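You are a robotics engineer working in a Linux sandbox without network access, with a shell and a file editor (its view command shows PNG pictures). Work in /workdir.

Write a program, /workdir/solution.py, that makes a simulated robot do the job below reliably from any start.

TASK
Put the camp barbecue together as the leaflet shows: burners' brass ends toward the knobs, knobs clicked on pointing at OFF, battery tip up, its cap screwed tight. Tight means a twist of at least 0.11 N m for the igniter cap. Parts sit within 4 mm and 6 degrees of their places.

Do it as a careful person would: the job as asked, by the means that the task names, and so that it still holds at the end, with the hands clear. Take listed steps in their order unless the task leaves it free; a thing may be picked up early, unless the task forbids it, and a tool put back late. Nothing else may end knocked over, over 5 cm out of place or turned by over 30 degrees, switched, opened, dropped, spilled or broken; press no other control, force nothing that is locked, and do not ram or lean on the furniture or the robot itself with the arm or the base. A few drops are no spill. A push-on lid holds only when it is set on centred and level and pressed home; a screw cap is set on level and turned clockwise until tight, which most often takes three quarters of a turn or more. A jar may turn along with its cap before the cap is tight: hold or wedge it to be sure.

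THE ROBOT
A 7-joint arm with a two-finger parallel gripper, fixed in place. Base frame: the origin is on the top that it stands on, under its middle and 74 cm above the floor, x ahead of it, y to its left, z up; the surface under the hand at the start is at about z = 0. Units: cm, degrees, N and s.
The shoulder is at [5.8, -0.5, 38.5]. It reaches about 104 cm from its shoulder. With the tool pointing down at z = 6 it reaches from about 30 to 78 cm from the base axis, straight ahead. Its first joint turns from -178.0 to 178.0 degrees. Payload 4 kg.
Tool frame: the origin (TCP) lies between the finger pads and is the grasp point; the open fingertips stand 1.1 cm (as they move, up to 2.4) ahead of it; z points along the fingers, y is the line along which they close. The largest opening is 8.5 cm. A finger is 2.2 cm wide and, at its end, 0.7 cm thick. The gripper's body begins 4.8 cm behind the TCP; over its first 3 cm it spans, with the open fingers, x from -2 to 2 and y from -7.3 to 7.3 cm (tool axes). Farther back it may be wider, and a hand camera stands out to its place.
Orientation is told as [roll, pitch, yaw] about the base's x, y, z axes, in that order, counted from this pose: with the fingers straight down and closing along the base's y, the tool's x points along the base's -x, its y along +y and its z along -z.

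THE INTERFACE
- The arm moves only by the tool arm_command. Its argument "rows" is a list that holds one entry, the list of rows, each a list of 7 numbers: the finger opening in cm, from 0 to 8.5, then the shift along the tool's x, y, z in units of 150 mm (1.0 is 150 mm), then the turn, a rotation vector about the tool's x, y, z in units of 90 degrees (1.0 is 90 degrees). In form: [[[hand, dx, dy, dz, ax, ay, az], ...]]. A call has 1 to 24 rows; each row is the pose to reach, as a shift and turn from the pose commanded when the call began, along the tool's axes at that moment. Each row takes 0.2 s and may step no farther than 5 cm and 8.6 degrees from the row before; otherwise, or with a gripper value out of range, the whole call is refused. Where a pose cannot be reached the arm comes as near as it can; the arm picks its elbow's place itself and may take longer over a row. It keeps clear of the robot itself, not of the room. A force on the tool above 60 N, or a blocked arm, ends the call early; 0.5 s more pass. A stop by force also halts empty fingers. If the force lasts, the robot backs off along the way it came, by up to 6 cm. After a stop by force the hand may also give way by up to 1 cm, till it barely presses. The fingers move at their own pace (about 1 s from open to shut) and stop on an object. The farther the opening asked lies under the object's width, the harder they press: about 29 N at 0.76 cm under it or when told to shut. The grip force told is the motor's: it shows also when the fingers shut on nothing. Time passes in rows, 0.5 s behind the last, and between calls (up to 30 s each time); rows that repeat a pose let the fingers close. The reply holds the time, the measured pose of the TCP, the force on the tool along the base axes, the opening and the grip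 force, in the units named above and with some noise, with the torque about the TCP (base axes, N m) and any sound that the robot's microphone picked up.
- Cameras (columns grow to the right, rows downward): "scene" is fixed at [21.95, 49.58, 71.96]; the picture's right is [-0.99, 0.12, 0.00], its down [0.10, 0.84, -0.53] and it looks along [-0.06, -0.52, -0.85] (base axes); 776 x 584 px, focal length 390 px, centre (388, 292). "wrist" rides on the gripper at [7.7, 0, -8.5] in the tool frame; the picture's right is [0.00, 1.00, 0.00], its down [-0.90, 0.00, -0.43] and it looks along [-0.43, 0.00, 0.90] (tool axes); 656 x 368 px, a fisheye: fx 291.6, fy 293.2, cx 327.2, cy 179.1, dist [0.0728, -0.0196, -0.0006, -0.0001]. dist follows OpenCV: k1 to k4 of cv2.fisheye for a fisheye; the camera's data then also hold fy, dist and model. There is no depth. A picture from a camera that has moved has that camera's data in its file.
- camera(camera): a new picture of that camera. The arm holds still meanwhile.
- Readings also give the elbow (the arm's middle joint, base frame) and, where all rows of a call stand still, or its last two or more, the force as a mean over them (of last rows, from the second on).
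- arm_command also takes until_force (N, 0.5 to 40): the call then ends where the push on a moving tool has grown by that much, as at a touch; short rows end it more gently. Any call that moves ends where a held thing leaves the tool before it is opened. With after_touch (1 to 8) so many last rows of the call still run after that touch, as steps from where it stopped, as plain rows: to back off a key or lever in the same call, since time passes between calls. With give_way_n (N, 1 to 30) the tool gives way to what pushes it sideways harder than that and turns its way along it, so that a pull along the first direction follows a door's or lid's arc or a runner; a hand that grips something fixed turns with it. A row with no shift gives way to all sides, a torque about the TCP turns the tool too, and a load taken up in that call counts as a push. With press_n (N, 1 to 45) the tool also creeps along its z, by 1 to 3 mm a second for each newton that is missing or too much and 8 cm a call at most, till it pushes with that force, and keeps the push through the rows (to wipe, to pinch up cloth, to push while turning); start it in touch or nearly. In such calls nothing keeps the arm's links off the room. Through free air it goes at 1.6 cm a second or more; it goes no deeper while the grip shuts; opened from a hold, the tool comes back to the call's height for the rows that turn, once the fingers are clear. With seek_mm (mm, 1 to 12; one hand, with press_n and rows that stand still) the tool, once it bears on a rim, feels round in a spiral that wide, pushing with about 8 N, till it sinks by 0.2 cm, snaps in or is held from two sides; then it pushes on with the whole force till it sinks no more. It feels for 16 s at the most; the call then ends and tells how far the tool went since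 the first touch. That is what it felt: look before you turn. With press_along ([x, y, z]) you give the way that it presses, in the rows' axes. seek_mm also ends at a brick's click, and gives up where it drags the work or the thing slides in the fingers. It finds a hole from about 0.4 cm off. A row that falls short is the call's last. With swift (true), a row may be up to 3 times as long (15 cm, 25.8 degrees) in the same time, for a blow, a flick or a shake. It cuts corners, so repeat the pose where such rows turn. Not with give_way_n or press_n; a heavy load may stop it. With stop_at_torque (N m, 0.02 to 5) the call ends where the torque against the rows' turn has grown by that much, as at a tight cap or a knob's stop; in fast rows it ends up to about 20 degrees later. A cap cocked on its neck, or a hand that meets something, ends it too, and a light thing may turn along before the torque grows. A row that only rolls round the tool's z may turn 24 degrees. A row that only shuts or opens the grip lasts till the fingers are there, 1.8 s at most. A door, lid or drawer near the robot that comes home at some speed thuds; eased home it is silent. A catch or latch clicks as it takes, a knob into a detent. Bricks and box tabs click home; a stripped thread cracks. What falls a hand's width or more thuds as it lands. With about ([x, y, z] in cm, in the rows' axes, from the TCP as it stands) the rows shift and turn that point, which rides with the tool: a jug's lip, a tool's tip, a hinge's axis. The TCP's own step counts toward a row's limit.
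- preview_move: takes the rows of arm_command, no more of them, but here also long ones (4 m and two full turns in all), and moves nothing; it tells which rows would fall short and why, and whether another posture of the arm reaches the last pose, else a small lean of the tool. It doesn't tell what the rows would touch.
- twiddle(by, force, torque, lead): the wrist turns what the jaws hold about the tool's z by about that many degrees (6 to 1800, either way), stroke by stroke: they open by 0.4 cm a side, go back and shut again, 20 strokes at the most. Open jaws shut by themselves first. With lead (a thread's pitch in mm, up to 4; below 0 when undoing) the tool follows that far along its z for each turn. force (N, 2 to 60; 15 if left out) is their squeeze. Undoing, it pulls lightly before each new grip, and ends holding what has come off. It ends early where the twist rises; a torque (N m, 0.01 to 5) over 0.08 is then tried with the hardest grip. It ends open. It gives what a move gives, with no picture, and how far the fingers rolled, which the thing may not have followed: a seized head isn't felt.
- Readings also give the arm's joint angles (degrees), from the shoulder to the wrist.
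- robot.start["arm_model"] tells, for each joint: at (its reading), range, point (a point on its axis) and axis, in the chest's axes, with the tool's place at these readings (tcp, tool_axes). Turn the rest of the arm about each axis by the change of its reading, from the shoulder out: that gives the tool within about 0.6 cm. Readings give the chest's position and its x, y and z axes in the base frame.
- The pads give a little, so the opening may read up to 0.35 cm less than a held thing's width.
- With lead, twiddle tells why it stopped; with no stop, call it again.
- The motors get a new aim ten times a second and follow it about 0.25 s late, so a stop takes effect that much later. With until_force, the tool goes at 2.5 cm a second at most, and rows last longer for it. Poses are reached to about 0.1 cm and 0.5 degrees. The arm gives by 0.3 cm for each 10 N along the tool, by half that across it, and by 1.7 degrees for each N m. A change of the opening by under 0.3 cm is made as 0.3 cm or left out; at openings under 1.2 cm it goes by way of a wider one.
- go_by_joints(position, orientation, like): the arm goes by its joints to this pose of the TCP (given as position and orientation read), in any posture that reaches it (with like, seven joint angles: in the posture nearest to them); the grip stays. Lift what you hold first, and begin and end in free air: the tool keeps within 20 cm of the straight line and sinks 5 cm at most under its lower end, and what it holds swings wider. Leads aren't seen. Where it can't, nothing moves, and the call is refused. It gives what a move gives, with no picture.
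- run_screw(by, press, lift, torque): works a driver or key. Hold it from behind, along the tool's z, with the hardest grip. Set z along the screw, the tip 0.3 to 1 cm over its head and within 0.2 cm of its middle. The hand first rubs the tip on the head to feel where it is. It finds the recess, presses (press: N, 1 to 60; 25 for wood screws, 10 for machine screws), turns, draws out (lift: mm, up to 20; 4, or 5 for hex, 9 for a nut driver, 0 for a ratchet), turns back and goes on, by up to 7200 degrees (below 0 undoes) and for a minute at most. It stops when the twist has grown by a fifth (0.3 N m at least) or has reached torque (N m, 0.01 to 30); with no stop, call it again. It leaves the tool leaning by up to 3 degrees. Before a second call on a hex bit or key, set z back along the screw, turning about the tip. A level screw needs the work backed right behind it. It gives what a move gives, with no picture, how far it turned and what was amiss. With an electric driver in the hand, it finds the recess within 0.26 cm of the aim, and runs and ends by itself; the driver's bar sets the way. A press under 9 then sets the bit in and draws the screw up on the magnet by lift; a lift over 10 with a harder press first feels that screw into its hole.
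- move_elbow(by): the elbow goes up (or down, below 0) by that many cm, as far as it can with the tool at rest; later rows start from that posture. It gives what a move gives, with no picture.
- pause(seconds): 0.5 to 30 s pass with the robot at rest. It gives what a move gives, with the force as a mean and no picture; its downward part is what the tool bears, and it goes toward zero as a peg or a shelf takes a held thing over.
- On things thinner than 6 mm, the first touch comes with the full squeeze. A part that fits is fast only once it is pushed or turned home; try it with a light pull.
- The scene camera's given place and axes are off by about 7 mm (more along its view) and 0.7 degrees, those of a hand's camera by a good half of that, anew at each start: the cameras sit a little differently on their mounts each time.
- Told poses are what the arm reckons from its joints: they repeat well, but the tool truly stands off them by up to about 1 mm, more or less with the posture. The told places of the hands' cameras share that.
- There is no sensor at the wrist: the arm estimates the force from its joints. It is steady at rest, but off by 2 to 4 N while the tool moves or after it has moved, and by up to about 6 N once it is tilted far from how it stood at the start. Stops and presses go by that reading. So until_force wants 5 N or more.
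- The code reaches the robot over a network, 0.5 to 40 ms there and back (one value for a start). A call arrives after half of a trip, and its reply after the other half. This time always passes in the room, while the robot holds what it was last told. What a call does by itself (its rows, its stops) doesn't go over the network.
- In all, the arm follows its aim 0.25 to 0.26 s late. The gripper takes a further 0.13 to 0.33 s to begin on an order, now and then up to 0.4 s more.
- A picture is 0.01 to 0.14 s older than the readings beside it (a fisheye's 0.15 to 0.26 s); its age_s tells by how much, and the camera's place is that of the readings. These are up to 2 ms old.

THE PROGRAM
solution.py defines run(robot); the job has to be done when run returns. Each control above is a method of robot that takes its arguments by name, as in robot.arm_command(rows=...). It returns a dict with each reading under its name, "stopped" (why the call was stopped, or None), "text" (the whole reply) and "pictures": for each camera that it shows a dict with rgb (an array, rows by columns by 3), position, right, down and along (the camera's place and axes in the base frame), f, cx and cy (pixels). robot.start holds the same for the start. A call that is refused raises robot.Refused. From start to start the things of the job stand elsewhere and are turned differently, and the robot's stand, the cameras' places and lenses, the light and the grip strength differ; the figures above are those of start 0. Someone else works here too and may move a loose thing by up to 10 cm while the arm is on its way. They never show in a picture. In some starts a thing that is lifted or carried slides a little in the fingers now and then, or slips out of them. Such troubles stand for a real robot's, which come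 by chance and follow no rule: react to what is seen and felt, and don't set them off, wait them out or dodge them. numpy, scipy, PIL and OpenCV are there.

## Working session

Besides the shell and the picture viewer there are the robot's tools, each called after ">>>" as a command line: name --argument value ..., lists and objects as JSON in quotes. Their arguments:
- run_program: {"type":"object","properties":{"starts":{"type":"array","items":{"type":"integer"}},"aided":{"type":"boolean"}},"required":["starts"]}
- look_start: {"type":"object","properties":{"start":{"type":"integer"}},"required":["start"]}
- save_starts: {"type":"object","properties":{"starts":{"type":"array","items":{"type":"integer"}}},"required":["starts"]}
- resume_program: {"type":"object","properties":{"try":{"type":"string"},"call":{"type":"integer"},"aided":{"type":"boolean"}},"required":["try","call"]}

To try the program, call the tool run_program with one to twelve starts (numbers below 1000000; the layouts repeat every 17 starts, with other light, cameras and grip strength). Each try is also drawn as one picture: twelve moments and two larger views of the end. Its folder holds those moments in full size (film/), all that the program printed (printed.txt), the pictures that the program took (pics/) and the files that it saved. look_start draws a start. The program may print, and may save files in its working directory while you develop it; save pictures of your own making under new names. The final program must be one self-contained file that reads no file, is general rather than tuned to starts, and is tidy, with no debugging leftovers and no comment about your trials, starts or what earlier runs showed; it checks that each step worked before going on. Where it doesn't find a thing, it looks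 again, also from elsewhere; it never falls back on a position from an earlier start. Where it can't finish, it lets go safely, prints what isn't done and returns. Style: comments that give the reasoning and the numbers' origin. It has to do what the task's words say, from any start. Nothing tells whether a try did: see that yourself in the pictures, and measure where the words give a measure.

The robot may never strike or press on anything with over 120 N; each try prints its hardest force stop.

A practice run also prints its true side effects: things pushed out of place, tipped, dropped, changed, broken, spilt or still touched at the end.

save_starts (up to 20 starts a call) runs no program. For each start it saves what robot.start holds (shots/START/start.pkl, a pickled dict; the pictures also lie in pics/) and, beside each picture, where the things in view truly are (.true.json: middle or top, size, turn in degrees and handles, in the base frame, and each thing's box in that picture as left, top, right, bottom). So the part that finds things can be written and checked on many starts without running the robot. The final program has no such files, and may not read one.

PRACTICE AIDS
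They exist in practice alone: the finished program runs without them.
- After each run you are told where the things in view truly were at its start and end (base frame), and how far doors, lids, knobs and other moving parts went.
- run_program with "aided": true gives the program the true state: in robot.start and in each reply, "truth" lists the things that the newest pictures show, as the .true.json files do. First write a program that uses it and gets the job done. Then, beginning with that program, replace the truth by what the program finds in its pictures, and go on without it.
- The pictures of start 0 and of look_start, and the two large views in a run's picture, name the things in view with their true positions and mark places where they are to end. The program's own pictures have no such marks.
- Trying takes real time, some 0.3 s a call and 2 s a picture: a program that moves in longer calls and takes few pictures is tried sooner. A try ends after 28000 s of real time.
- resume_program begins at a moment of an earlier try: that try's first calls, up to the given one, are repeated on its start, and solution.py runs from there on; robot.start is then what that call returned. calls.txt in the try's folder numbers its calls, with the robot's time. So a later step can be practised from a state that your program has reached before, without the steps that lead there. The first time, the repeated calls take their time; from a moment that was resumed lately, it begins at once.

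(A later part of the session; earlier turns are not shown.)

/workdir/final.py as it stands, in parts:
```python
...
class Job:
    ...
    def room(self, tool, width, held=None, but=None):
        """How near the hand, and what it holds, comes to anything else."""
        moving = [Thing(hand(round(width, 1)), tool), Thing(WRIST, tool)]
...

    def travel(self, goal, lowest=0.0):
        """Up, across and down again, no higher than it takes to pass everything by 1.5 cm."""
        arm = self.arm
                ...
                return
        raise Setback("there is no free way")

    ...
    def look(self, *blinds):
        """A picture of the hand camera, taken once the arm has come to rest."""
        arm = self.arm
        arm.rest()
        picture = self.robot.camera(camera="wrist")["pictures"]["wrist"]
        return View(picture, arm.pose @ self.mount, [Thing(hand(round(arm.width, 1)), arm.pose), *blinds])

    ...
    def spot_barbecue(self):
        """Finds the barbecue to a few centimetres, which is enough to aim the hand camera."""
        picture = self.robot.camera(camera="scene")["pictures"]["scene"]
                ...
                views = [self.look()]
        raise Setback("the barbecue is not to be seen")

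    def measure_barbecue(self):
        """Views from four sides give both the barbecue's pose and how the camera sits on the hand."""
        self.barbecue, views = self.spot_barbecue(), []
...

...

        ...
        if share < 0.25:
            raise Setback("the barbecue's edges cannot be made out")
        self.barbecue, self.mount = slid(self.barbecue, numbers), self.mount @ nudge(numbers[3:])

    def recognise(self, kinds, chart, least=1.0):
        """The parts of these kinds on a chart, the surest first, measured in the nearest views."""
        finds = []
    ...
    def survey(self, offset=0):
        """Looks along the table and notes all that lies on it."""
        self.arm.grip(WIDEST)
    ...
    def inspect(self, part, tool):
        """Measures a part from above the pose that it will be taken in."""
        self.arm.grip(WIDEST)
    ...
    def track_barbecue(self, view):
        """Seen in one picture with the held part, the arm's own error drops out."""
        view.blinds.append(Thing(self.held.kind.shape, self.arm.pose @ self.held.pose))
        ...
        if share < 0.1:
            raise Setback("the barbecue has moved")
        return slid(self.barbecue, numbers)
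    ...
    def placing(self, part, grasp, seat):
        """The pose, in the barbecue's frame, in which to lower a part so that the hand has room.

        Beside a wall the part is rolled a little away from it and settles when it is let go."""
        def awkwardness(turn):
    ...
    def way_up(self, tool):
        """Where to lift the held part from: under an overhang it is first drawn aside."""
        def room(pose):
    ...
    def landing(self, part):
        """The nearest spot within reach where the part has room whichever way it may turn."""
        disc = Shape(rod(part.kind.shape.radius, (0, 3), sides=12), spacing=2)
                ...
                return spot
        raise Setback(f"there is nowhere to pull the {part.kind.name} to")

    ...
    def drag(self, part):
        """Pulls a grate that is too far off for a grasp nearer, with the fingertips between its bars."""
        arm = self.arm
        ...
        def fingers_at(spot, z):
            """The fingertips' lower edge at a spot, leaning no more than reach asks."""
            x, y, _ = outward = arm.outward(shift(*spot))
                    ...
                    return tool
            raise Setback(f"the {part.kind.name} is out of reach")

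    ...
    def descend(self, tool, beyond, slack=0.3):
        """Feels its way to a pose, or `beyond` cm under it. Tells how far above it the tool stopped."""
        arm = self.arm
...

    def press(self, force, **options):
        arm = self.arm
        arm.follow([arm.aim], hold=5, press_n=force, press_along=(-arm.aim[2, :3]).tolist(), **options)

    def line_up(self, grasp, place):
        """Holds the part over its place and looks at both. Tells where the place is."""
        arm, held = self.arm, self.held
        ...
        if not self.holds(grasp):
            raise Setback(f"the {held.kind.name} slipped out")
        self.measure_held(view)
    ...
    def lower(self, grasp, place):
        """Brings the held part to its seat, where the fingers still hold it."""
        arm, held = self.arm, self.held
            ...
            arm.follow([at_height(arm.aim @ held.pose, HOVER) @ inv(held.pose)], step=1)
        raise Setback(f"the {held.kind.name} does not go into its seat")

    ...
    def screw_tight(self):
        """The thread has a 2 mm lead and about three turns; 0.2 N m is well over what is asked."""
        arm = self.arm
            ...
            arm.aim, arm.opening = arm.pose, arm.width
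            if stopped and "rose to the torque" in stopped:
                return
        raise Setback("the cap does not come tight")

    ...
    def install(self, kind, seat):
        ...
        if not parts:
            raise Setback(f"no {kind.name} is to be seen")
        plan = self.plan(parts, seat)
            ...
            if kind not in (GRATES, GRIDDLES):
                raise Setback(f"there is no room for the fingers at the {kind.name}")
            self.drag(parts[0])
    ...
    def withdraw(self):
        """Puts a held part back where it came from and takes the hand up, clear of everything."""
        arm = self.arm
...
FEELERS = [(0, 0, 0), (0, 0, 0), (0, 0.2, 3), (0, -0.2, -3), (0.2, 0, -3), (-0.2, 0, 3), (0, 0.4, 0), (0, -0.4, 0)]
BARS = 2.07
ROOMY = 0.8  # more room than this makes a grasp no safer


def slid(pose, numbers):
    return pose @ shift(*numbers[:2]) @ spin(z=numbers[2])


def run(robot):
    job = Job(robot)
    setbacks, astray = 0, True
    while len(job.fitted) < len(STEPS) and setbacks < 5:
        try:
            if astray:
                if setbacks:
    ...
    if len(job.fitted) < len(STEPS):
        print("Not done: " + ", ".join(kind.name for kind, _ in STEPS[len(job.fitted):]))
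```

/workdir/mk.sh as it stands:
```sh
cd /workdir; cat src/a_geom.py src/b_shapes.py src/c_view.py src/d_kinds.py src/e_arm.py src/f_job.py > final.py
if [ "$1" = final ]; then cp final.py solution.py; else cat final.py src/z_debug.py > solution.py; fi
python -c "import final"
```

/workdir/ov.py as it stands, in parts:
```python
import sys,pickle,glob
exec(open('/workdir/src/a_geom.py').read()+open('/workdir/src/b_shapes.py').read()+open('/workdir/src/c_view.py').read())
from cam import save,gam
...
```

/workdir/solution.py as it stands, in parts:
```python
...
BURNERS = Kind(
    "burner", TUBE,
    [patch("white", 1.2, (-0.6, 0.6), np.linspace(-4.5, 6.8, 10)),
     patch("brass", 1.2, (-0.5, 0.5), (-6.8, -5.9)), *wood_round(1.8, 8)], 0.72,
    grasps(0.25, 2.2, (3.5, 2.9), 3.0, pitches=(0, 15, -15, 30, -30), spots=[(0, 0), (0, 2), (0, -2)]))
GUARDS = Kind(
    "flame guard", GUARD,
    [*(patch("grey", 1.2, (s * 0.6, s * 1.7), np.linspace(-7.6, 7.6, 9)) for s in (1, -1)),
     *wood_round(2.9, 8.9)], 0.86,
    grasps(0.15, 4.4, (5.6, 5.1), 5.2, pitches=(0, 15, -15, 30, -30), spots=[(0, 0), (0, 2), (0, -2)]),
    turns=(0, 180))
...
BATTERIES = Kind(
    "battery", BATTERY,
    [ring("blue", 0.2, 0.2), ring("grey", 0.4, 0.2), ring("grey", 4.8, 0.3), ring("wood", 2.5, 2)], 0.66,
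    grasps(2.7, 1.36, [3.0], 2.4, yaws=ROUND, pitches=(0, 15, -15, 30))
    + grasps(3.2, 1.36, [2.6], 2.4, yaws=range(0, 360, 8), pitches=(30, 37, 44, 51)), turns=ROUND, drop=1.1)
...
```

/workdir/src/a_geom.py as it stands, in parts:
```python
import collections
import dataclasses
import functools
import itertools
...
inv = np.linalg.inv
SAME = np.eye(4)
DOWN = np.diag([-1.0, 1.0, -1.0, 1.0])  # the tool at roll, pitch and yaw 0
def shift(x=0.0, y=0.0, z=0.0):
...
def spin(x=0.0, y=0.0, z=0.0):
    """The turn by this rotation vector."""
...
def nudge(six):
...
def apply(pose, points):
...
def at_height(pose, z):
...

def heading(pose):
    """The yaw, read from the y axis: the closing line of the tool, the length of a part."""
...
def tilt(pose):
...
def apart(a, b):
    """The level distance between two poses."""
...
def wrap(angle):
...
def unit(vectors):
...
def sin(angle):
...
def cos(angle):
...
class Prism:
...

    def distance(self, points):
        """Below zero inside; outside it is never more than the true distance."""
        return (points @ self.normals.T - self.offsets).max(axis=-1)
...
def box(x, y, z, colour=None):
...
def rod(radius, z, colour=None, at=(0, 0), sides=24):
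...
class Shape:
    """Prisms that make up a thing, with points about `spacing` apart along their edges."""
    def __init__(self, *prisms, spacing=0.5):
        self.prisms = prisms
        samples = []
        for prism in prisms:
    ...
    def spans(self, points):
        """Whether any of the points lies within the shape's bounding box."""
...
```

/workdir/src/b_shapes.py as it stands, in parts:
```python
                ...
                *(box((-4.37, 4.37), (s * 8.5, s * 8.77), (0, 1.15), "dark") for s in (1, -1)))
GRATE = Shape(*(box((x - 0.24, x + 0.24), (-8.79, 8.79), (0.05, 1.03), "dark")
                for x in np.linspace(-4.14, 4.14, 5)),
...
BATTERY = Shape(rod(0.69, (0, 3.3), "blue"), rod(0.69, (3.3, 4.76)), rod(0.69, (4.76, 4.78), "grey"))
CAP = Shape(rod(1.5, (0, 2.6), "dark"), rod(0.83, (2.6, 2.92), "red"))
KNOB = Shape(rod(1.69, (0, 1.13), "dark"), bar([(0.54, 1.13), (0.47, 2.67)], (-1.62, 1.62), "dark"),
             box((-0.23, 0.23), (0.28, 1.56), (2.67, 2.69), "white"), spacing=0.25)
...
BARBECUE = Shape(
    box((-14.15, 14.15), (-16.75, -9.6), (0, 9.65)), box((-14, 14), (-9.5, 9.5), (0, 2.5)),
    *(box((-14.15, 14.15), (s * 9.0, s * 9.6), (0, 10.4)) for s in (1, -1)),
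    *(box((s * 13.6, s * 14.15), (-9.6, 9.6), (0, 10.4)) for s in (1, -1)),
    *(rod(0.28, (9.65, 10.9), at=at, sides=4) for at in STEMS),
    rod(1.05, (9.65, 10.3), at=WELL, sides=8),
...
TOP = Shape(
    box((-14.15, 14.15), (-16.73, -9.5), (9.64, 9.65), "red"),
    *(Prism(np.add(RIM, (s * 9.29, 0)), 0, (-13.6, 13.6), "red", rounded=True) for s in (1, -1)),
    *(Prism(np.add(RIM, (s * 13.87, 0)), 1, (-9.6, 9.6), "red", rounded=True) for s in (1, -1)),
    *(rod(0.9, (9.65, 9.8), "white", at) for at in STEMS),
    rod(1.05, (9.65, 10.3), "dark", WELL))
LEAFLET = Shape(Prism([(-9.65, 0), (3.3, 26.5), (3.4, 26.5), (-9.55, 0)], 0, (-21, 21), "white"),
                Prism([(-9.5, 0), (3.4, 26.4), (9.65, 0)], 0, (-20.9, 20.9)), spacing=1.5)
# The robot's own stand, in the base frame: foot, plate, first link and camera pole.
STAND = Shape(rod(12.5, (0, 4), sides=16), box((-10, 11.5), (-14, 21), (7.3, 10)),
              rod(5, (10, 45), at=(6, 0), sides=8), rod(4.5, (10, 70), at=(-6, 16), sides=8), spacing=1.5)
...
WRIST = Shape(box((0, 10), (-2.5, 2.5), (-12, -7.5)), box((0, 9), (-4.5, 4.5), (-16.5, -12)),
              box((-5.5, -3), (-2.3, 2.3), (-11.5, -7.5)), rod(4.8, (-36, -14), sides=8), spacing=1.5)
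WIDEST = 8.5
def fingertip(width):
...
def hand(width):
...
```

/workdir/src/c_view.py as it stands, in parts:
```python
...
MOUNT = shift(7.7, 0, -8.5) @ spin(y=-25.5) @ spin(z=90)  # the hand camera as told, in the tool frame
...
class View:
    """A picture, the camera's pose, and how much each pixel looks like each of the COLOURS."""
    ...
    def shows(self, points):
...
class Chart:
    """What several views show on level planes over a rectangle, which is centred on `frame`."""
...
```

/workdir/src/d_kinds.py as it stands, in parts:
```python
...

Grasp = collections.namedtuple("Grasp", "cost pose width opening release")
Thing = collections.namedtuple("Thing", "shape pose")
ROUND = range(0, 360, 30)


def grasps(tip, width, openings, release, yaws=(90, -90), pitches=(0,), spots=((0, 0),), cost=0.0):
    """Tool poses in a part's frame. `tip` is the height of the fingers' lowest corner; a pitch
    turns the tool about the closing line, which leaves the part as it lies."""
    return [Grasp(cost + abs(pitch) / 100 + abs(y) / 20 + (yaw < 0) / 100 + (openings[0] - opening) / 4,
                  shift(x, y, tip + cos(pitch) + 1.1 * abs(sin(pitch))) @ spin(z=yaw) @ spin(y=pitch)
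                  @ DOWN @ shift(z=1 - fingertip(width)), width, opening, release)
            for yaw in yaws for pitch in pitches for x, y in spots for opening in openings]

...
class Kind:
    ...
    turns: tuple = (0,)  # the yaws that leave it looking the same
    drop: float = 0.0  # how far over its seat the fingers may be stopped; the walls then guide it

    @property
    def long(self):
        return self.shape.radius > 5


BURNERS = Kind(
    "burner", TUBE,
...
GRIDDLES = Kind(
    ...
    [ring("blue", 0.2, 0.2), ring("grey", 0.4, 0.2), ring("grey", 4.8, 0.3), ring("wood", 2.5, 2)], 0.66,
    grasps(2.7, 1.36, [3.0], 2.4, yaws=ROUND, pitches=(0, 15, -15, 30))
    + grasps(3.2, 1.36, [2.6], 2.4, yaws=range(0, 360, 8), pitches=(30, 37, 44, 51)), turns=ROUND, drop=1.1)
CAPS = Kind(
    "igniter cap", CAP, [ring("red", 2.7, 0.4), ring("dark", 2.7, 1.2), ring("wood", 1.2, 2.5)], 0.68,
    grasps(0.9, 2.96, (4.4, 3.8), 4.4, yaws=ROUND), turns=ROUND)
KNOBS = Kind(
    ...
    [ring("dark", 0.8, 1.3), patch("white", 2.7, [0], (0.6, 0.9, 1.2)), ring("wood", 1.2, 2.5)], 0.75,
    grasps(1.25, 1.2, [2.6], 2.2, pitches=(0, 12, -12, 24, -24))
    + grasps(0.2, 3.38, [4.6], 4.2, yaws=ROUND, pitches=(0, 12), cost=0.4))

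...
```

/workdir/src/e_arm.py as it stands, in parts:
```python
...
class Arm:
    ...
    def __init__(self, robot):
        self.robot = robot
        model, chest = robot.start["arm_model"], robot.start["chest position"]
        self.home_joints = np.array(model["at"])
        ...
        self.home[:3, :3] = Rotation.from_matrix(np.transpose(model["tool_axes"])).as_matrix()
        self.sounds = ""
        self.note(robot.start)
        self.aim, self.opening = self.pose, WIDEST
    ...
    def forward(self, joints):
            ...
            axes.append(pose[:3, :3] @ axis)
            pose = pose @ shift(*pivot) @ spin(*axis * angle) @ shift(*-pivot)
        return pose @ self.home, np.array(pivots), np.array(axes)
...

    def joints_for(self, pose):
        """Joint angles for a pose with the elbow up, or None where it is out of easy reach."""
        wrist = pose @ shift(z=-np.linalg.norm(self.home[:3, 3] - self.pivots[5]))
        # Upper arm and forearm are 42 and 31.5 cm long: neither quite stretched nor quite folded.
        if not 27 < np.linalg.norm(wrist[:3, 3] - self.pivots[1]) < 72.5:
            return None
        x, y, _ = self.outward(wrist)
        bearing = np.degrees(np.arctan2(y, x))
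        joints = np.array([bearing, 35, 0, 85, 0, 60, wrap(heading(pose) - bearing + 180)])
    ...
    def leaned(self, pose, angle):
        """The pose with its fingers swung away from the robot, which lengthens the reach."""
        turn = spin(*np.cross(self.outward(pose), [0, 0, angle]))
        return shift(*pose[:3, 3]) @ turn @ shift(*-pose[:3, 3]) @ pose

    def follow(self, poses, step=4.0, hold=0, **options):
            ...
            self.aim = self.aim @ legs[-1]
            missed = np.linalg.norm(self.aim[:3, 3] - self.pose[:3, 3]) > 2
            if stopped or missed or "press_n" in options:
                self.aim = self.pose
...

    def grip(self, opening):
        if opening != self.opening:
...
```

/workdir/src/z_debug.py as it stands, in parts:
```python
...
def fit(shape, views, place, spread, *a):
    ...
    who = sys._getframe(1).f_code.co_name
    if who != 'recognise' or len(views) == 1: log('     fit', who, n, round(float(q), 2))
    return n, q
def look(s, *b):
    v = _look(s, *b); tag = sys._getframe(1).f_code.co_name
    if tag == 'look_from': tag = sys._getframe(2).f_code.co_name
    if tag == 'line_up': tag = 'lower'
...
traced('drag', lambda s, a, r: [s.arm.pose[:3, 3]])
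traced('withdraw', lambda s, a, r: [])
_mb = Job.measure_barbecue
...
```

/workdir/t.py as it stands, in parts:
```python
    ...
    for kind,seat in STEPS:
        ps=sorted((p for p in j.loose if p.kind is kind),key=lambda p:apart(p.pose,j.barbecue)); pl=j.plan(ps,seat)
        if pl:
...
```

```bash
cd /workdir; cp -r src old/src_0600; python - <<'E'
import re
def sub(f,a,b):
    s=open(f).read(); assert s.count(a)==1,(f,a,s.count(a)); open(f,'w').write(s.replace(a,b))
g='src/a_geom.py'
sub(g,'import collections\n','import collections\nimport copy\n')
sub(g,'''def heading(pose):''','''def slid(pose, numbers):
    """The pose moved in its own level plane: by x, by y and by a yaw."""
    return pose @ shift(*numbers[:2]) @ spin(z=numbers[2])


def about(point, turn):
    return shift(*point) @ turn @ shift(*-np.asarray(point))


def heading(pose):''')
sub(g,'''    def distance(self, points):
        """Below zero''','''    def moved(self, pose):
        prism, turn = copy.copy(self), pose[:3, :3]
        prism.normals = self.normals @ turn.T
        prism.offsets = self.offsets + prism.normals @ pose[:3, 3]
        prism.edges = [(apply(pose, a), apply(pose, b), turn @ left, turn @ right, rounded)
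                       for a, b, left, right, rounded in self.edges]
        return prism

    def distance(self, points):
        """Below zero''')
sub(g,'self.prisms = prisms\n','self.prisms, self.spacing = prisms, spacing\n')
sub(g,'''    def distance(self, points):
        return np.min(''','''    def grounded(self, pose):
        """The pose, raised or lowered until the shape just touches the plane z = 0."""
        return shift(z=-apply(pose, self.points)[:, 2].min()) @ pose

    def fallen(self, turn):
        """The shape as it lies on the table after this turn, centred on the origin."""
        points = apply(turn, self.points)
        pose = self.grounded(shift(*-(points.min(axis=0) + points.max(axis=0)) / 2) @ turn)
        return Shape(*(prism.moved(pose) for prism in self.prisms), spacing=self.spacing)

    def distance(self, points):
        return np.min(''')
b='src/b_shapes.py'
sub(b,'[(0.54, 1.13), (0.47, 2.67)]','[(0.6, 1.13), (0.54, 2.67)]')
sub(b,"# The robot's own stand","TABLE = Shape(box((-150, 150), (-150, 150), (-20, 0)), spacing=100)\n# The robot's own stand")
e='src/e_arm.py'
sub(e,'''        self.sounds = ""
''','''        self.wrist = [0, 0, -np.linalg.norm(self.home[:3, 3] - self.pivots[5])]  # in the tool frame
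        self.sounds = ""
''')
sub(e,'''    def joints_for(self, pose):
        """Joint angles for a pose with the elbow up, or None where it is out of easy reach."""
        wrist = pose @ shift(z=-np.linalg.norm(self.home[:3, 3] - self.pivots[5]))
        # Upper arm and forearm are 42 and 31.5 cm long: neither quite stretched nor quite folded.
        if not 27 < np.linalg.norm(wrist[:3, 3] - self.pivots[1]) < 72.5:
            return None
        x, y, _ = self.outward(wrist)
''','''    def drawn_in(self, pose):
        """The pose, shifted level until the arm is neither quite stretched nor quite folded."""
        x, y, z = apply(pose, self.wrist) - self.pivots[1]
        # Upper arm and forearm are 42 and 31.5 cm long, and the elbow bends by 140 degrees at most.
        least, most = np.sqrt(np.maximum(np.square([27, 72.5]) - z ** 2, 0))
        scale = np.clip(np.hypot(x, y), least, most) / np.hypot(x, y) - 1
        return shift(scale * x, scale * y) @ pose

    def joints_for(self, pose):
        """Joint angles for a pose with the elbow up, or None where it is out of easy reach."""
        if apart(self.drawn_in(pose), pose) > 0:
            return None
        x, y, _ = self.outward(pose @ shift(*self.wrist))
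''')
sub(e,'''        turn = spin(*np.cross(self.outward(pose), [0, 0, angle]))
        return shift(*pose[:3, 3]) @ turn @ shift(*-pose[:3, 3]) @ pose''','''        return about(pose[:3, 3], spin(*np.cross(self.outward(pose), [0, 0, angle]))) @ pose''')
sub(e,'pose = pose @ shift(*pivot) @ spin(*axis * angle) @ shift(*-pivot)','pose = pose @ about(pivot, spin(*axis * angle))')
E
cat > src/f_job.py <<'E'
# ----------------------------------------------------------------------------------------------
# The job.
# ----------------------------------------------------------------------------------------------

OVERHEAD = 31  # the fingers pass over the leaflet, which at 26.5 cm is the tallest thing around
HOVER = 13  # a held part passes over the knobs that are already on, whose tops are at 12.5 cm
BACK = 3.5  # the tool comes and goes this far along its own axis, which frees the fingertips
ROOMY = 0.8  # four times the error of a measured pose: more room makes a grasp no safer
# Where to offer a part to its seat, try after try, in steps of about the seats' play.
FEELERS = [(0, 0), (0, 0), (0, 0.2), (0, -0.2), (0.2, 0), (-0.2, 0), (0, 0.4), (0, -0.4)]
TRIES = 10  # for each step; pulling a part nearer or turning it over takes one, too


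@dataclasses.dataclass(eq=False)
class Part:
    kind: Kind
    pose: np.ndarray


class Job:
    def __init__(self, robot):
        self.robot, self.arm = robot, Arm(robot)
        self.mount = MOUNT
        self.barbecue = None  # its pose
        self.fixed = [Thing(STAND, SAME)]
        self.loose = []  # parts on the table
        self.fitted = []  # parts in their seats, with poses in the barbecue's frame
        self.held = None  # the part in the hand, with its pose in the tool frame
        self.taken = []  # the parts that were picked up, as they lay
        self.failed = []  # tool poses in which a grasp went wrong
        self.troubled = set()  # kinds of which a part may have fallen over
        self.astray = True  # whether all has to be looked at afresh

    # Keeping clear.

    def obstacles(self, but=None):
        things = self.fixed + [Thing(part.kind.shape, part.pose) for part in self.loose if part is not but]
        if self.barbecue is not None:
            things += [Thing(BARBECUE, self.barbecue)]
            things += [Thing(part.kind.shape, self.barbecue @ part.pose) for part in self.fitted]
        return things

    def room(self, tool, width, held=None, but=None):
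        """How near the hand, and what it holds, comes to anything else."""
        moving, things = [Thing(hand(round(width, 1)), tool), Thing(WRIST, tool)], self.obstacles(but)
        if held:
            moving.append(Thing(held.kind.shape, tool @ held.pose))
            things.append(Thing(TABLE, SAME))
        return min((gap(one, other) for other in things for one in moving
                    if apart(tool, other.pose) < other.shape.radius + 40), default=3.0)

    def travel(self, goal, lowest=0.0):
        """Up, across and down again, no higher than it takes to pass everything by 1.5 cm."""
        arm = self.arm
        way = [arm.aim, *arm.sweep(goal), goal]
        slope = np.linspace(arm.aim[2, 3], goal[2, 3], len(way))
        for height in np.arange(max(lowest, slope.min()), 48, 1.0):
            path = [arm.drawn_in(at_height(pose, max(height, z))) for pose, z in zip(way, slope)]
            if all(self.room(pose, arm.width, self.held) > 1.5 for pose in path):
                arm.follow(path + [goal], step=2 if self.held else 4)
                return
        raise Setback("there is no free way")

    # Looking.

    def look(self, *blinds):
        """A picture of the hand camera, taken once the arm has come to rest."""
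        arm = self.arm
        arm.rest()
        picture = self.robot.camera(camera="wrist")["pictures"]["wrist"]
        return View(picture, arm.pose @ self.mount, [Thing(hand(round(arm.width, 1)), arm.pose), *blinds])

    def look_from(self, *poses, lowest=0.0):
        """A list of one view, from the first of the poses that will do; or of none."""
        self.arm.grip(WIDEST)
        for tool in poses:
            if self.arm.reaches(tool) and self.room(tool, WIDEST) > 1.6:
                self.travel(tool, lowest)
                self.arm.raise_elbow()
                return [self.look()]
        return []

    def look_down(self, pose, lowest=0.0):
        """Looks down from a pose, leaning the tool where reach or room ask for it."""
        return self.look_from(*(self.arm.leaned(pose @ DOWN, lean) for lean in (0, 10, -10, 20, -20, 30, 40)),
                              lowest=lowest)

    def spot_barbecue(self):
        """Finds the barbecue to a few centimetres, which is enough to aim the hand camera."""
        picture = self.robot.camera(camera="scene")["pictures"]["scene"]
        pose = np.eye(4)
        pose[:3] = np.transpose([picture[key] for key in ("right", "down", "along", "position")])
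        views = [View(picture, pose)]
        for bearing in (0, 40, -40, None):
            chart = Chart(views, shift(45, 0), (55, 70), 1.0)
            for pose, _ in chart.search(BARBECUE_PROBES, np.arange(0, 360, 6), 15, 0.55):
                return pose
            if bearing is not None:
                views = self.look_down(spin(z=bearing) @ shift(45, 0, 36) @ spin(z=180), OVERHEAD)
        raise Setback("the barbecue is not to be seen")

    def measure_barbecue(self):
        """Views from four sides give both the barbecue's pose and how the camera sits on the hand."""
        if self.barbecue is None:
            self.barbecue = self.spot_barbecue()
        views = []
        for x, y, z, yaw in ((0, -3, 30, -90), (-4, -4, 30, 0), (5, -4, 24, 180), (0, -8, 20, 90)):
            views += self.look_down(self.barbecue @ shift(x, y, z) @ spin(z=yaw), 0 if views else OVERHEAD)
            found = Chart(views, self.barbecue, (32, 32), 0.5).search(
                BARBECUE_PROBES, np.arange(0, 360, 2), 15, 0.5)
            if not found:
                self.barbecue = None
                raise Setback("the barbecue is not where it seemed to be")
            self.barbecue = found[0][0]

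        def place(numbers, view):
            return view.pose @ inv(view.pose @ nudge(numbers[3:])) @ slid(self.barbecue, numbers)

        numbers, share = fit(TOP, views, place, [2, 2, 3, 1, 1, 1, 2, 2, 2], (16, 12, 8, 5, 3, 2, 2))
        if share < 0.25:  # a true fit meets about half of the edges, a false one a tenth
            raise Setback("the barbecue's edges cannot be made out")
        self.barbecue, self.mount = slid(self.barbecue, numbers), self.mount @ nudge(numbers[3:])

    def recognise(self, kinds, chart, least=1.0):
        """The parts of these kinds on a chart, the surest first, measured in the nearest views."""
        finds = []
        for kind in [*kinds, *(fallen for kind in self.troubled & set(kinds) for fallen in kind.fallen)]:
            yaws = [0] if kind.turns is ROUND else np.arange(0, 360 / len(kind.turns), 30 / kind.shape.radius)
            for spot, score in chart.search(kind.probes, yaws, 2.5, min(least, kind.least)):
                points = apply(spot, kind.shape.points[::5])
                views = sorted(chart.views,
                               key=lambda view: apart(view.pose, spot) - 100 * view.shows(points).mean())
                for pose in (spot @ spin(z=yaw) for yaw in kind.guesses):
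                    numbers, share = fit(kind.shape, views[:3], lambda numbers, _: slid(pose, numbers),
                                         [1, 1, 0.01 if kind.turns is ROUND else 40], (9, 6, 4, 3, 2))
                    if share > 0.15:
                        finds.append((score + share / 4, Part(kind, slid(pose, numbers))))
        parts = []
        for _, part in sorted(finds, key=lambda find: -find[0]):
            # Of two finds that overlap, the weaker one is a misreading of the stronger.
            core = apply(part.pose, 0.8 * part.kind.shape.points)
            if not (any(other.kind.shape.spans(apply(inv(other.pose), core)) for other in parts)
                    or any(other.shape.distance(apply(inv(other.pose), core)).min() < 0
                           for other in self.fixed + [Thing(BARBECUE, self.barbecue)])):
                parts.append(part)
        return parts

    def survey(self, offset=0):
        """Looks along the table and notes all that lies on it."""
        views = []
        for x, y in ((26, -2), (52, -22), (26, -24), (0, -24), (-24, -22), (-44, -22), (-36, -6)):
            views += self.look_down(self.barbecue @ shift(x + offset, y + offset / 2, 30) @ spin(z=90))
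        for view in views:
            view.blinds.append(Thing(BARBECUE, self.barbecue))
        chart = Chart(views, self.barbecue @ shift(3, -6), (85, 42), 0.33)
        for pose, _ in chart.search(LEAFLET_PROBES, np.arange(-40, 41, 2), 50, 0.75)[:1]:
            self.fixed[1:] = [Thing(LEAFLET, pose)]
        self.loose = []
        missing = collections.Counter(kind for kind, _ in STEPS[len(self.fitted):])
        for part in self.recognise(missing, chart):
            if missing[part.kind.upright]:
                missing[part.kind.upright] -= 1
                self.loose.append(part)

    def inspect(self, part, tool):
        """Measures a part from above the pose that it will be taken in."""
        kind = part.kind.upright
        vantages = [pose for back in (12, 16, 20, 9)
                    for pose in (tool @ shift(z=-back), shift(z=back) @ tool @ shift(z=-BACK))]
        views = self.look_from(*vantages)
        if kind in self.troubled and kind.fallen:  # how it lies shows best from the sides
            for side in (10, -10):
                views += self.look_from(*(pose @ shift(y=side) for pose in vantages))
        size = 2 * kind.shape.radius + 3
        for seen in self.recognise([kind], Chart(views, part.pose, (size, size), 0.25), least=0.5):
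            if apart(seen.pose, part.pose) < 1.5:
                part.kind, part.pose = seen.kind, seen.pose
                return
        raise Setback(f"the {kind.name} is no longer where it lay")

    def measure_held(self, view, grasp):
        tool, held = self.arm.pose, self.held
        numbers, _ = fit(held.kind.shape, [view], lambda numbers, _: tool @ nudge(numbers) @ held.pose,
                         grasp.play, (32, 24, 14, 8, 5, 3, 2)[0 if held.kind.long else 2:])
        held.pose = nudge(numbers) @ held.pose

    def track_barbecue(self, view):
        """Seen in one picture with the held part, the arm's own error drops out."""
        view.blinds.append(Thing(self.held.kind.shape, self.arm.pose @ self.held.pose))
        numbers, share = fit(TOP, [view], lambda numbers, _: slid(self.barbecue, numbers),
                             [0.1, 0.1, 0.1], (8, 5, 3, 2))
        if share < 0.1:
            raise Setback("the barbecue has moved")
        return slid(self.barbecue, numbers)

    def check_seat(self, kind, seat):
        """Looks at a part that was let go. Gives its pose if it is not in its seat."""
        arm = self.arm
        arm.follow([arm.drawn_in(at_height(arm.aim, 21))])
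        arm.grip(WIDEST)
        pose = self.barbecue @ seat @ shift(z=-THREAD * (kind is CAPS))
        numbers, share = fit(kind.shape, [self.look(Thing(BARBECUE, self.barbecue))],
                             lambda numbers, _: pose @ nudge(numbers), [0.5, 0.5, 0.3, 2, 2, 10])
        if share < 0.05:  # even a flame guard, dark in the dark firebox, shows twice that
            raise Setback(f"the {kind.name} is not to be seen in its seat")
        if np.linalg.norm(numbers[:3]) > 0.4 or np.linalg.norm(numbers[3:]) > 5:
            return pose @ nudge(numbers)
        return None

    # Planning.

    def access(self, part, pose, grasp, least=0.1):
        """The hand's room in taking a part that lies in this pose; 0 if it is under `least`."""
        tool, room = pose @ grasp.pose, ROOMY
        way = [tool] + [shift(z=z) @ tool @ shift(z=-BACK) for z in (0, 4, 8)]
        for step in way:
            if room > least:
                room = min(room, self.room(step, grasp.opening, but=part))
        return room if room > least and self.arm.reaches(way[0], way[-1]) else 0

    def plan(self, parts, grasps, placing):
        """Which part to take, how to hold it and where to put it: roomy first, then upright."""
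        best, plan = -np.inf, None
        for part, grasp in itertools.product(parts, sorted(grasps, key=lambda grasp: grasp.cost)):
            cost = grasp.cost + sum(np.abs(part.pose @ grasp.pose - tool).max() < 0.4 for tool in self.failed)
            room = self.access(part, part.pose, grasp, max(best + cost, 0.1))
            place = placing(part, grasp) if room else None
            if place is not None and room - cost - tilt(place) / 40 > best:
                best, plan = room - cost - tilt(place) / 40, (part, grasp, place)
        return plan

    def seating(self, seat, part, grasp):
        """The pose, in the barbecue's frame, in which to lower a part so that the hand has room.

        Beside a wall the part is rolled a little away from it and settles when it is let go."""
        def awkwardness(turn):
            if part.kind.turns is ROUND:  # the camera to the front, where it sees most
                return abs(wrap(heading(spin(z=turn) @ grasp.pose) - 90))
            return abs(wrap(heading(self.barbecue) + turn - heading(part.pose)))

        rolls = (0, 3, 6, 9, 12) if part.kind.long else [0]
        for roll, turn in itertools.product(rolls, sorted(part.kind.turns, key=awkwardness)):
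            place = seat @ part.kind.shape.grounded(spin(y=-np.sign(seat[0, 3]) * roll) @ spin(z=turn))
            tool = shift(z=part.kind.drop) @ self.barbecue @ place @ grasp.pose
            if (all(self.room(shift(z=z) @ tool, grasp.release) > 0.2 for z in (0, 2, 4))
                    and self.arm.reaches(tool)):
                return place
        return None

    def way_up(self, tool):
        """Where to lift the held part from: under an overhang it is first drawn aside."""
        def room(pose):
            return min(self.room(shift(z=z) @ pose, self.arm.width, self.held) for z in (0, 2, 4, 6, 8))

        asides = (shift(far * cos(way), far * sin(way)) @ tool for far in (2.5, 5) for way in ROUND)
        return tool if room(tool) > 0.3 else next((pose for pose in asides if room(pose) > ROOMY), tool)

    def landing(self, part):
        """The nearest spot within reach where the part has room whichever way it may turn."""
        disc = Shape(rod(part.kind.shape.radius, (0, 3), sides=12), spacing=2)
        for far, way in itertools.product(range(5, 45, 2), range(0, 360, 10)):
            spot = shift(far * cos(way), far * sin(way)) @ shift(*part.pose[:3, 3])
            if (self.arm.reaches(shift(*2 * self.arm.outward(spot)) @ spot @ spin(z=180) @ DOWN)
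                    and apart(spot, SAME) < apart(part.pose, SAME)
                    and all(gap(Thing(disc, spot), other) > 0.3 for other in self.obstacles(but=part))):
                return spot
        raise Setback(f"there is nowhere to pull the {part.kind.name} to")

    # Handling.

    def drag(self, part):
        """Pulls a grate that is too far off for a grasp nearer, with the fingertips between its bars."""
        arm = self.arm
        pull = self.landing(part)[:3, 3] - part.pose[:3, 3]
        across, along, _ = -arm.outward(part.pose) @ part.pose[:3, :3]
        # Where the bars run toward the robot, the fingers straddle one; else they share a slot.
        straddle = abs(along) > 0.5
        opening = BARS / abs(along) - 0.7 if straddle else 0
        lead = apply(part.pose, (np.sign(across) * BARS * (1 if straddle else 1.5), 5 * along, 0))
        corner = shift(-1.1, 0, fingertip(opening))

        def fingers_at(spot, z):
            """The fingertips' lower edge at a spot, leaning no more than reach asks."""
            x, y, _ = outward = arm.outward(shift(*spot))
            facing = shift(*spot[:2], z) @ spin(z=np.degrees(np.arctan2(-y, -x)))
            for lean in range(10, 56, 5):
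                tool = facing @ spin(y=lean) @ DOWN @ inv(corner)
                if arm.reaches(shift(*outward) @ tool):
                    return tool
            raise Setback(f"the {part.kind.name} is out of reach")

        arm.grip(opening)
        self.travel(fingers_at(lead, 4))
        arm.settle(fingers_at(lead, 2))
        arm.follow([fingers_at(lead, 0.3)], step=0.25, until_force=6)
        # Should they have met a bar, 0.4 cm of the arm's give (12 N) drops them into the next slot.
        z = max((arm.pose @ corner)[2, 3] - 0.4, 0.3)
        path = [fingers_at(lead + way, z) for way in np.linspace(0 * pull, pull + 3 * unit(pull), 16)]
        arm.follow(itertools.takewhile(lambda tool: self.room(tool, opening, but=part) > 1.5, path), step=1)
        arm.follow([shift(z=BACK) @ arm.aim], step=1)

    def holds(self, grasp):
        return abs(self.arm.width - grasp.width) < 0.17 + 0.05 * grasp.width

    def take(self, part, grasp):
        arm, tool = self.arm, part.pose @ grasp.pose
        arm.grip(grasp.opening)
        self.loose.remove(part)
        over = tool @ shift(z=-BACK)
        self.travel(over)
        arm.settle(over)
        arrived = self.descend(tool, 0) < 0.3
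        if arrived:
            arm.grip(0)
        if not (arrived and self.holds(grasp)):
            self.failed.append(tool)
            raise Setback(f"the fingers did not get hold of the {part.kind.name}")
        # The pads centre the part between them; any other miss of the arm stays in the grip.
        x, _, z = apply(inv(arm.pose), tool[:3, 3])
        self.held = Part(part.kind, shift(x, 0, z) @ inv(grasp.pose))
        self.taken.append(part)
        arm.follow([over], step=1)
        self.measure_held(self.look(), grasp)
        arm.follow([self.way_up(over)], step=1)

    def descend(self, tool, beyond, slack=0.3):
        """Feels its way to a pose, or `beyond` cm under it. Tells how far above it the tool stopped."""
        arm = self.arm
        for _ in range(2):  # the force reading is rough, so an early stop is tried again
            near = arm.aim[2, 3] < tool[2, 3] + 2
            if near or not arm.follow([shift(z=1.5) @ tool if beyond else tool], step=0.5, until_force=7):
                arm.follow([shift(z=-beyond) @ tool], step=0.2, until_force=6)
            if arm.pose[2, 3] < tool[2, 3] + slack:
                break
        return arm.pose[2, 3] - tool[2, 3]

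    def line_up(self, grasp, place):
        """Holds the part over its place and looks at both. Tells where the place is."""
        arm, held = self.arm, self.held
        hover = at_height(self.barbecue @ place, HOVER) @ inv(held.pose)
        # A long part's end is lost against the firebox; it shows well over the deck or the table.
        ahead = shift(*5 * unit(hover[:3, 0] * [1, 1, 0])) @ hover
        self.travel(ahead if held.kind.long and arm.reaches(ahead) else hover)
        arm.raise_elbow()
        view = self.look()
        if not self.holds(grasp):
            raise Setback(f"the {held.kind.name} slipped out")
        self.measure_held(view, grasp)
        return self.track_barbecue(view) @ place

    def lower(self, grasp, place):
        """Brings the held part to its seat, where the fingers still hold it."""
        arm, held = self.arm, self.held
        slack = 0.35 + held.kind.drop  # a part that has missed its seat stands 0.4 cm higher or more
        for feeler in FEELERS:
            seat = shift(*self.barbecue[:3, :2] @ feeler) @ self.line_up(grasp, place)
            arm.follow([at_height(seat, HOVER) @ inv(held.pose)], step=2)
            arm.settle(at_height(seat, 12 if held.kind is CAPS else 11.3) @ inv(held.pose))
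            height = self.descend(seat @ inv(held.pose), 0.8, slack)
            if self.click_on(height) if held.kind is KNOBS else height < slack:
                return
            arm.follow([at_height(arm.aim @ held.pose, HOVER) @ inv(held.pose)], step=1)
        raise Setback(f"the {held.kind.name} does not go into its seat")

    def click_on(self, height):
        """A knob's bore has next to no play, so it feels for its stem. It snaps on at 15 to 20 N."""
        arm = self.arm
        arm.sounds = ""
        arm.press(22, **({"seek_mm": 5} if height > 0.35 else {}))
        if "snap" not in arm.sounds and (arm.pose @ self.held.pose)[2, 3] < 10.3:
            arm.press(30)
        return "snap" in arm.sounds

    def screw_tight(self):
        """The thread has a 2 mm lead and about three turns; 0.2 N m is well over what is asked."""
        arm = self.arm
        self.held = None
        for _ in range(4):
            stopped = arm.note(self.robot.twiddle(by=540, force=20, torque=0.2, lead=2))
            arm.aim, arm.opening = arm.pose, arm.width
            if stopped and "rose to the torque" in stopped:
                return
        raise Setback("the cap does not come tight")

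    def let_go(self, opening):
        arm = self.arm
        arm.grip(opening)
        self.held = None
        arm.follow([arm.drawn_in(arm.aim @ shift(z=-BACK))], step=1)

    def withdraw(self):
        """Puts a held part back where it came from and takes the hand up, clear of everything."""
        arm = self.arm
        arm.rest()
        if self.held and arm.width > 0.12:
            arm.follow([arm.drawn_in(shift(z=BACK) @ arm.aim)], step=1)
            tool = self.taken[-1].pose @ inv(self.held.pose)
            self.travel(tool @ shift(z=-BACK))
            self.descend(tool, 0.5)
        self.let_go(min(max(arm.width + 0.8, 1.3), WIDEST))
        arm.follow([arm.drawn_in(at_height(arm.aim, max(arm.aim[2, 3], 22)))])

    # The steps.

    def install(self, kind, seat):
        """One go at a step. Tells whether it is done, for a go may only make a part ready."""
        parts = sorted((part for part in self.loose if part.kind.upright is kind),
                       key=lambda part: apart(part.pose, self.barbecue))
        if not parts:
            raise Setback(f"no {kind.name} is to be seen")
        seating = functools.partial(self.seating, seat)
        plan = self.plan([part for part in parts if part.kind is kind], kind.grasps, seating)
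        if not plan and kind in (GRATES, GRIDDLES):
            self.drag(parts[0])
            self.survey()
            return False
        part = plan[0] if plan else parts[0]
        self.inspect(part, part.pose @ (plan[1].pose if plan else spin(z=90) @ DOWN))
        if part.kind is not kind:
            self.turn_over(part)
            return False
        for _ in range(3):
            plan = self.plan([part], kind.grasps, seating)
            if not plan:
                raise Setback(f"there is no room for the fingers at the {kind.name}")
            _, grasp, place = plan
            self.take(part, grasp)
            self.lower(grasp, place)
            if kind is CAPS:
                self.screw_tight()
            self.let_go(grasp.release)
            part = Part(kind, self.check_seat(kind, seat))
            if part.pose is None:
                self.fitted.append(Part(kind, seat))
                return True
            if kind in (CAPS, KNOBS):
                break
            self.loose.append(part)
        raise Setback(f"the {kind.name} does not sit as it should")

    def manage(self, kind, seat):
        """Does a step, looking afresh after each setback. Tells whether it got done."""
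        for attempt in range(TRIES):
            try:
                if self.astray:
                    if self.barbecue is not None:
                        self.withdraw()
                    self.measure_barbecue()
                    self.survey((0, 0, 6, -6)[attempt % 4])
                    self.astray = False
                if self.install(kind, seat):
                    return True
            except (Setback, self.robot.Refused) as setback:
                print(f"Looking again, since {setback}")
                self.astray = True
                self.troubled.add(kind)
        return False


def run(robot):
    job = Job(robot)
    if all(job.manage(kind, seat) for kind, seat in STEPS):
        print("The barbecue is put together.")
    else:
        print("Not done: " + ", ".join(kind.name for kind, _ in STEPS[len(job.fitted):]))
    try:
        job.withdraw()
    except (Setback, robot.Refused) as setback:
        print(f"The hand may not be clear, since {setback}")
E
python - <<'E'
def sub(f,a,b):
    s=open(f).read(); assert s.count(a)==1,(f,a,s.count(a)); open(f,'w').write(s.replace(a,b))
e='/workdir/src/e_arm.py'
sub(e,'''    def grip(self, opening):''','''    def press(self, force, **options):
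        """Pushes straight down, however the tool leans."""
        self.follow([self.aim], hold=5, press_n=force, press_along=(-self.aim[2, :3]).tolist(), **options)

    def grip(self, opening):''')
sub(e,'self.pose[:3, 3]) > 2\n','self.pose[:3, 3]) > 1\n')
d='/workdir/src/d_kinds.py'
sub(d,'"cost pose width opening release")','"cost pose width opening release play")')
sub(d,'''ROUND = range(0, 360, 30)
''','''ROUND = range(0, 360, 30)
# How far a part may be off in the grip, along and about the tool's axes. The pads centre it and
# square it up. A small one is half hidden by the fingers: a picture only tells how far it sank.
LONG_PLAY = [0.5, 0.05, 0.5, 1, 3, 0.5]
SMALL_PLAY = [0.03, 0.01, 0.3, 0.01, 0.5, 0.01]
''')
sub(d,'spots=((0, 0),), cost=0.0):','spots=((0, 0),), cost=0.0,\n           play=LONG_PLAY):')
sub(d,'width, opening, release)\n','width, opening, release, play)\n')
sub(d,'''the walls then guide it
''','''the walls then guide it
    guesses: tuple = (0,)  # yaws that the probes cannot tell apart, but the edges can
    fallen: tuple = ()  # how else it may come to lie

    @property
    def upright(self):
        return next((kind for kind, _ in STEPS if self in kind.fallen), self)
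''')
sub(d,'pitches=(0, 15, -15, 30))\n','pitches=(0, 15, -15, 30), play=SMALL_PLAY)\n')
sub(d,'pitches=(30, 37, 44, 51)), turns','pitches=(30, 37, 44, 51), play=SMALL_PLAY),\n    turns')
sub(d,'4.4, yaws=ROUND)','4.4, yaws=ROUND, play=SMALL_PLAY)')
sub(d,'pitches=(0, 12, -12, 24, -24))','pitches=(0, 12, -12, 24, -24), play=SMALL_PLAY)')
sub(d,'    + grasps(0.2, 3.38, [4.6], 4.2, yaws=ROUND, pitches=(0, 12), cost=0.4))','''    + grasps(0.2, 3.38, [4.6], 4.2, yaws=range(0, 360, 45), pitches=(0, 12), cost=0.4,
             play=[0.1, 0.1, 0.3, 0.01, 0.5, 10]))''')
b='/workdir/src/b_shapes.py'
sub(b,'GRATE = Shape','BARS = 2.07\nGRATE = Shape')
sub(b,'CAP = Shape','THREAD = 0.6\nCAP = Shape')
z='/workdir/src/z_debug.py'
sub(z,"if tag == 'look_from': tag = sys._getframe(2).f_code.co_name","for up in (2, 3):\n        if tag in ('look_from', 'look_down'): tag = sys._getframe(up).f_code.co_name")
sub(z,"if who != 'recognise' or len(views) == 1:","if who != 'recognise':")
sub(z,"traced('withdraw'","traced('inspect', lambda s, a, r: [a[0].kind.name, rel(s, a[0].pose), a[0].kind.upright.fallen.index(a[0].kind) if a[0].kind.upright is not a[0].kind else ''])\ntraced('withdraw'")
t='/workdir/t.py'
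sub(t,'j.plan(ps,seat)','j.plan(ps,kind.grasps,functools.partial(j.seating,seat))')
E
sh mk.sh; export OMP_NUM_THREADS=1 OPENBLAS_NUM_THREADS=1; (python t.py 0 1 2 3 4 5 6 7 8 > tmp/t1.txt &  python t.py 9 10 11 12 13 14 15 16 > tmp/t2.txt; wait); cat tmp/t1.txt tmp/t2.txt; cat tmp/sv2.py
```

```text
0 burr6 bur(0.7) burr6 fla fla fla gri grap8 GRA-[-33.  -2.]19 batp15 ign kno kno kno 2
1 burr6 bur(0.8) burr6 fla fla fla grip8(0.7) GRA--[-25. -16.]11 GRA-[-26. -14.]25 bat(0.8) ign kno kno kno 1
2 burr6(0.6) bur(0.3) burr6 fla fla fla gri GRA--[-29. -10.]9 GRA-[-34.   2.]23 batp37 ign(0.7) kno kno kno 2
3 burr6 bur burp30r9 fla fla fla gri grap24(0.1) grap24 batp30 ign kno kno kno 2
4 burr6 bur burr6 fla fla fla gri grap8 GRA-[-35.  -5.]23 bat ign kno knop12 knop24 1
5 burr6 bur burr6 fla fla flap15 gri gra GRA-[-37. -11.]21 batp44(0.2) ign kno kno kno 2
6 burr6 bur burr6 fla fla fla gri grap8 GRA-[-30. -14.]23 batp15 ign kno kno knop12B 1
7 burr6 bur burr6 fla fla(0.7) fla gri GRA--[-27. -15.]11 GRA-[-31.  -9.]21 batp15 ign kno kno knop12 1
8 burr6 bur burp15r6(0.7) fla fla fla gri grap16 GRA-[-38.  -8.]17 bat ign kno kno knop12 1
9 burr6 bur(0.7) burr6 fla fla fla gri GRA--[-33. -10.]7 GRA-[-33. -10.]25 batp15 ign kno kno knoB(0.4) 2
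10 burr6 bur burr9 fla fla flap15 gri(0.7) gra GRA-[-35. -15.]21 batp15 ign kno kno kno 2
11 burr6 bur burr6 fla fla fla gri grap8 GRA-[-34.  -6.]21 batp30 ign kno kno kno 1
12 burr6 bur(0.8) burp30r9 fla fla flar3 gri(0.6) gra GRA-[-37.  -7.]15 batp44 ign kno kno knop12B 2
13 burr6 bur burr9 fla fla flap15 gri gra GRA-[-37. -15.]21 batp15 ign kno kno knop12 1
14 burr6 bur(0.7) burr6 fla fla flap15 gri gra GRA-[-34. -17.]23 batp44(0.6) ign kno kno knoB(0.4) 2
15 burr6 bur burr6(0.7) fla fla fla gri gra GRA-[-34.  -8.]21 batp30 ign kno knop12 knop24(0.6) 1
16 burr6 bur burp15r6(0.6) fla fla fla gri GRA--[-30. -14.]7 GRA-[-33.  -9.]21 bat ign kno kno knop24 2
import sys; sys.path.insert(0,'/workdir'); sys.path.insert(0,'/workdir/tmp')
from h import *
from ins import target
def one(run):
    i=int(run[14:]); j=job(i); j.loose=[]; j.fixed=j.fixed[:1]; fs=files(run,'survey'); n0=int(fs[0].split('/v')[1][:3]); fs=[f for k,f in enumerate(fs) if int(f.split('/v')[1][:3])==n0+k]
    V=[load(f) for f in fs]; j.barbecue=V[0].d['B']; it=iter(V); j.arm.grip=lambda w:0; j.look_from=lambda *a,**k:[v for v in [next(it,None)] if v]
    t0=time.time(); j.survey(); o=[run,round(time.time()-t0,1)]
    lf=[tp(t) for t in truth(i) if t['name']=='leaflet'][0]; o.append(xyz(inv(lf)@j.fixed[1].pose)[[0,1,5]] if j.fixed[1:] else 'NOLEAF')
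    for t in {(t['name'],tuple(np.round(t['centre']))):t for v in V for t in v.truth}.values():
        if t['name'] in K and not any(p.kind is K[t['name']] and apart(p.pose,tp(t))<.7 for p in j.loose): o.append('MISS '+t['name'])
    o.append(len(j.loose)); j.travel=lambda *a:0; j.arm.raise_elbow=lambda:0; j.room=lambda *a:3; j.arm.reaches=lambda *a:True
    for f in files(run,'inspect')[:16]:
        v=load(f); t=target(v); p=Part(K[t['name']],tp(t)); j.look=lambda:v
        try: j.inspect(p,v.T)
        except Setback as e: o.append(f[-16:-12]+str(e))
        if apart(p.pose,tp(t))>.4: o.append(f[-16:-12]+' off')
    return o
if __name__=='__main__':
    import multiprocessing as mp
    for o in mp.Pool(2).map(one,sys.argv[1:] or RUNS): print(*o)
```

```bash
cd /workdir; cat > src/x_drop.py <<'E'

# ---- practice only: lay parts down in odd ways ----
def sabotage(job, rng, angle, height):
    arm = job.arm; held = job.held; r = held.kind.shape.radius
    disc = Shape(rod(r + 2, (0, 3), sides=12), spacing=2)
    cands = [job.taken[-1].pose] if held.kind.long else []
    cands = [job.barbecue @ shift(rng.uniform(24, 55), rng.uniform(-23, 5)) for _ in range(60)] + cands
    for i, spot in enumerate(cands):
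        if i < 60 and min(gap(Thing(disc, spot), o) for o in job.obstacles()) < 0.5: continue
        for yaw in rng.permutation(24) * 15:
            for h in (height, height + 3, height + 6):
                tool = arm.leaned(shift(*spot[:2, 3], h) @ spin(z=yaw) @ DOWN, angle)
                if arm.reaches(tool) and job.room(tool, WIDEST) > 1 and job.room(tool, arm.width, held) > 1.6:
                    job.travel(tool); arm.grip(WIDEST); job.held = None; arm.rest()
                    arm.follow([tool @ shift(z=-5)]); job.travel(arm.drawn_in(shift(*spot[:2, 3], 22) @ spin(z=180) @ DOWN))
                    job.loose.append(Part(held.kind, spot)); return spot
    raise Setback('no sabotage')
def examine(job, spot):
    for y in (0, 10, -10): job.look_down(spot @ spin(z=90) @ shift(0, y, 14))
def run(robot):
    robot = Spy(robot); job = Job(robot); rng = np.random.default_rng(int(robot.start['pictures']['wrist']['rgb'].sum()))
    job.measure_barbecue(); job.survey(); todo = list(job.loose)
    for kind in (KNOBS, KNOBS, KNOBS, CAPS, BATTERIES, BURNERS, BURNERS, GUARDS, GUARDS):
        try:
            plan = job.plan([p for p in todo if p.kind is kind], kind.grasps, lambda p, g: SAME)
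            part, grasp, _ = plan; todo.remove(part); job.inspect(part, part.pose @ grasp.pose)
            job.take(part, grasp); a = rng.uniform(75, 115); spot = sabotage(job, rng, a, 8)
            examine(job, spot)
            ts = [t for t in robot.truth if 'barb' not in t['name']]; t = min(ts, key=lambda t: np.linalg.norm(t['centre'][:2] - spot[:2, 3]) - 30 * (t['tilt'] > 5 and kind.name.split()[-1] in t['name']))
            job.loose[-1].pose = shift(*t['centre'][:2]) @ spin(z=t['yaw'])
            print(kind.name, round(a), job.k, robot.n, t['name'], (t['centre'] - spot[:3, 3]).round(1), t['tilt'], t['foot_top_z'])
        except (Setback, TypeError) as e:
            print(kind.name, e); job.withdraw()
    job.survey()
E
sh mk.sh; cat src/x_drop.py >> solution.py
```

```text
(no output)
```

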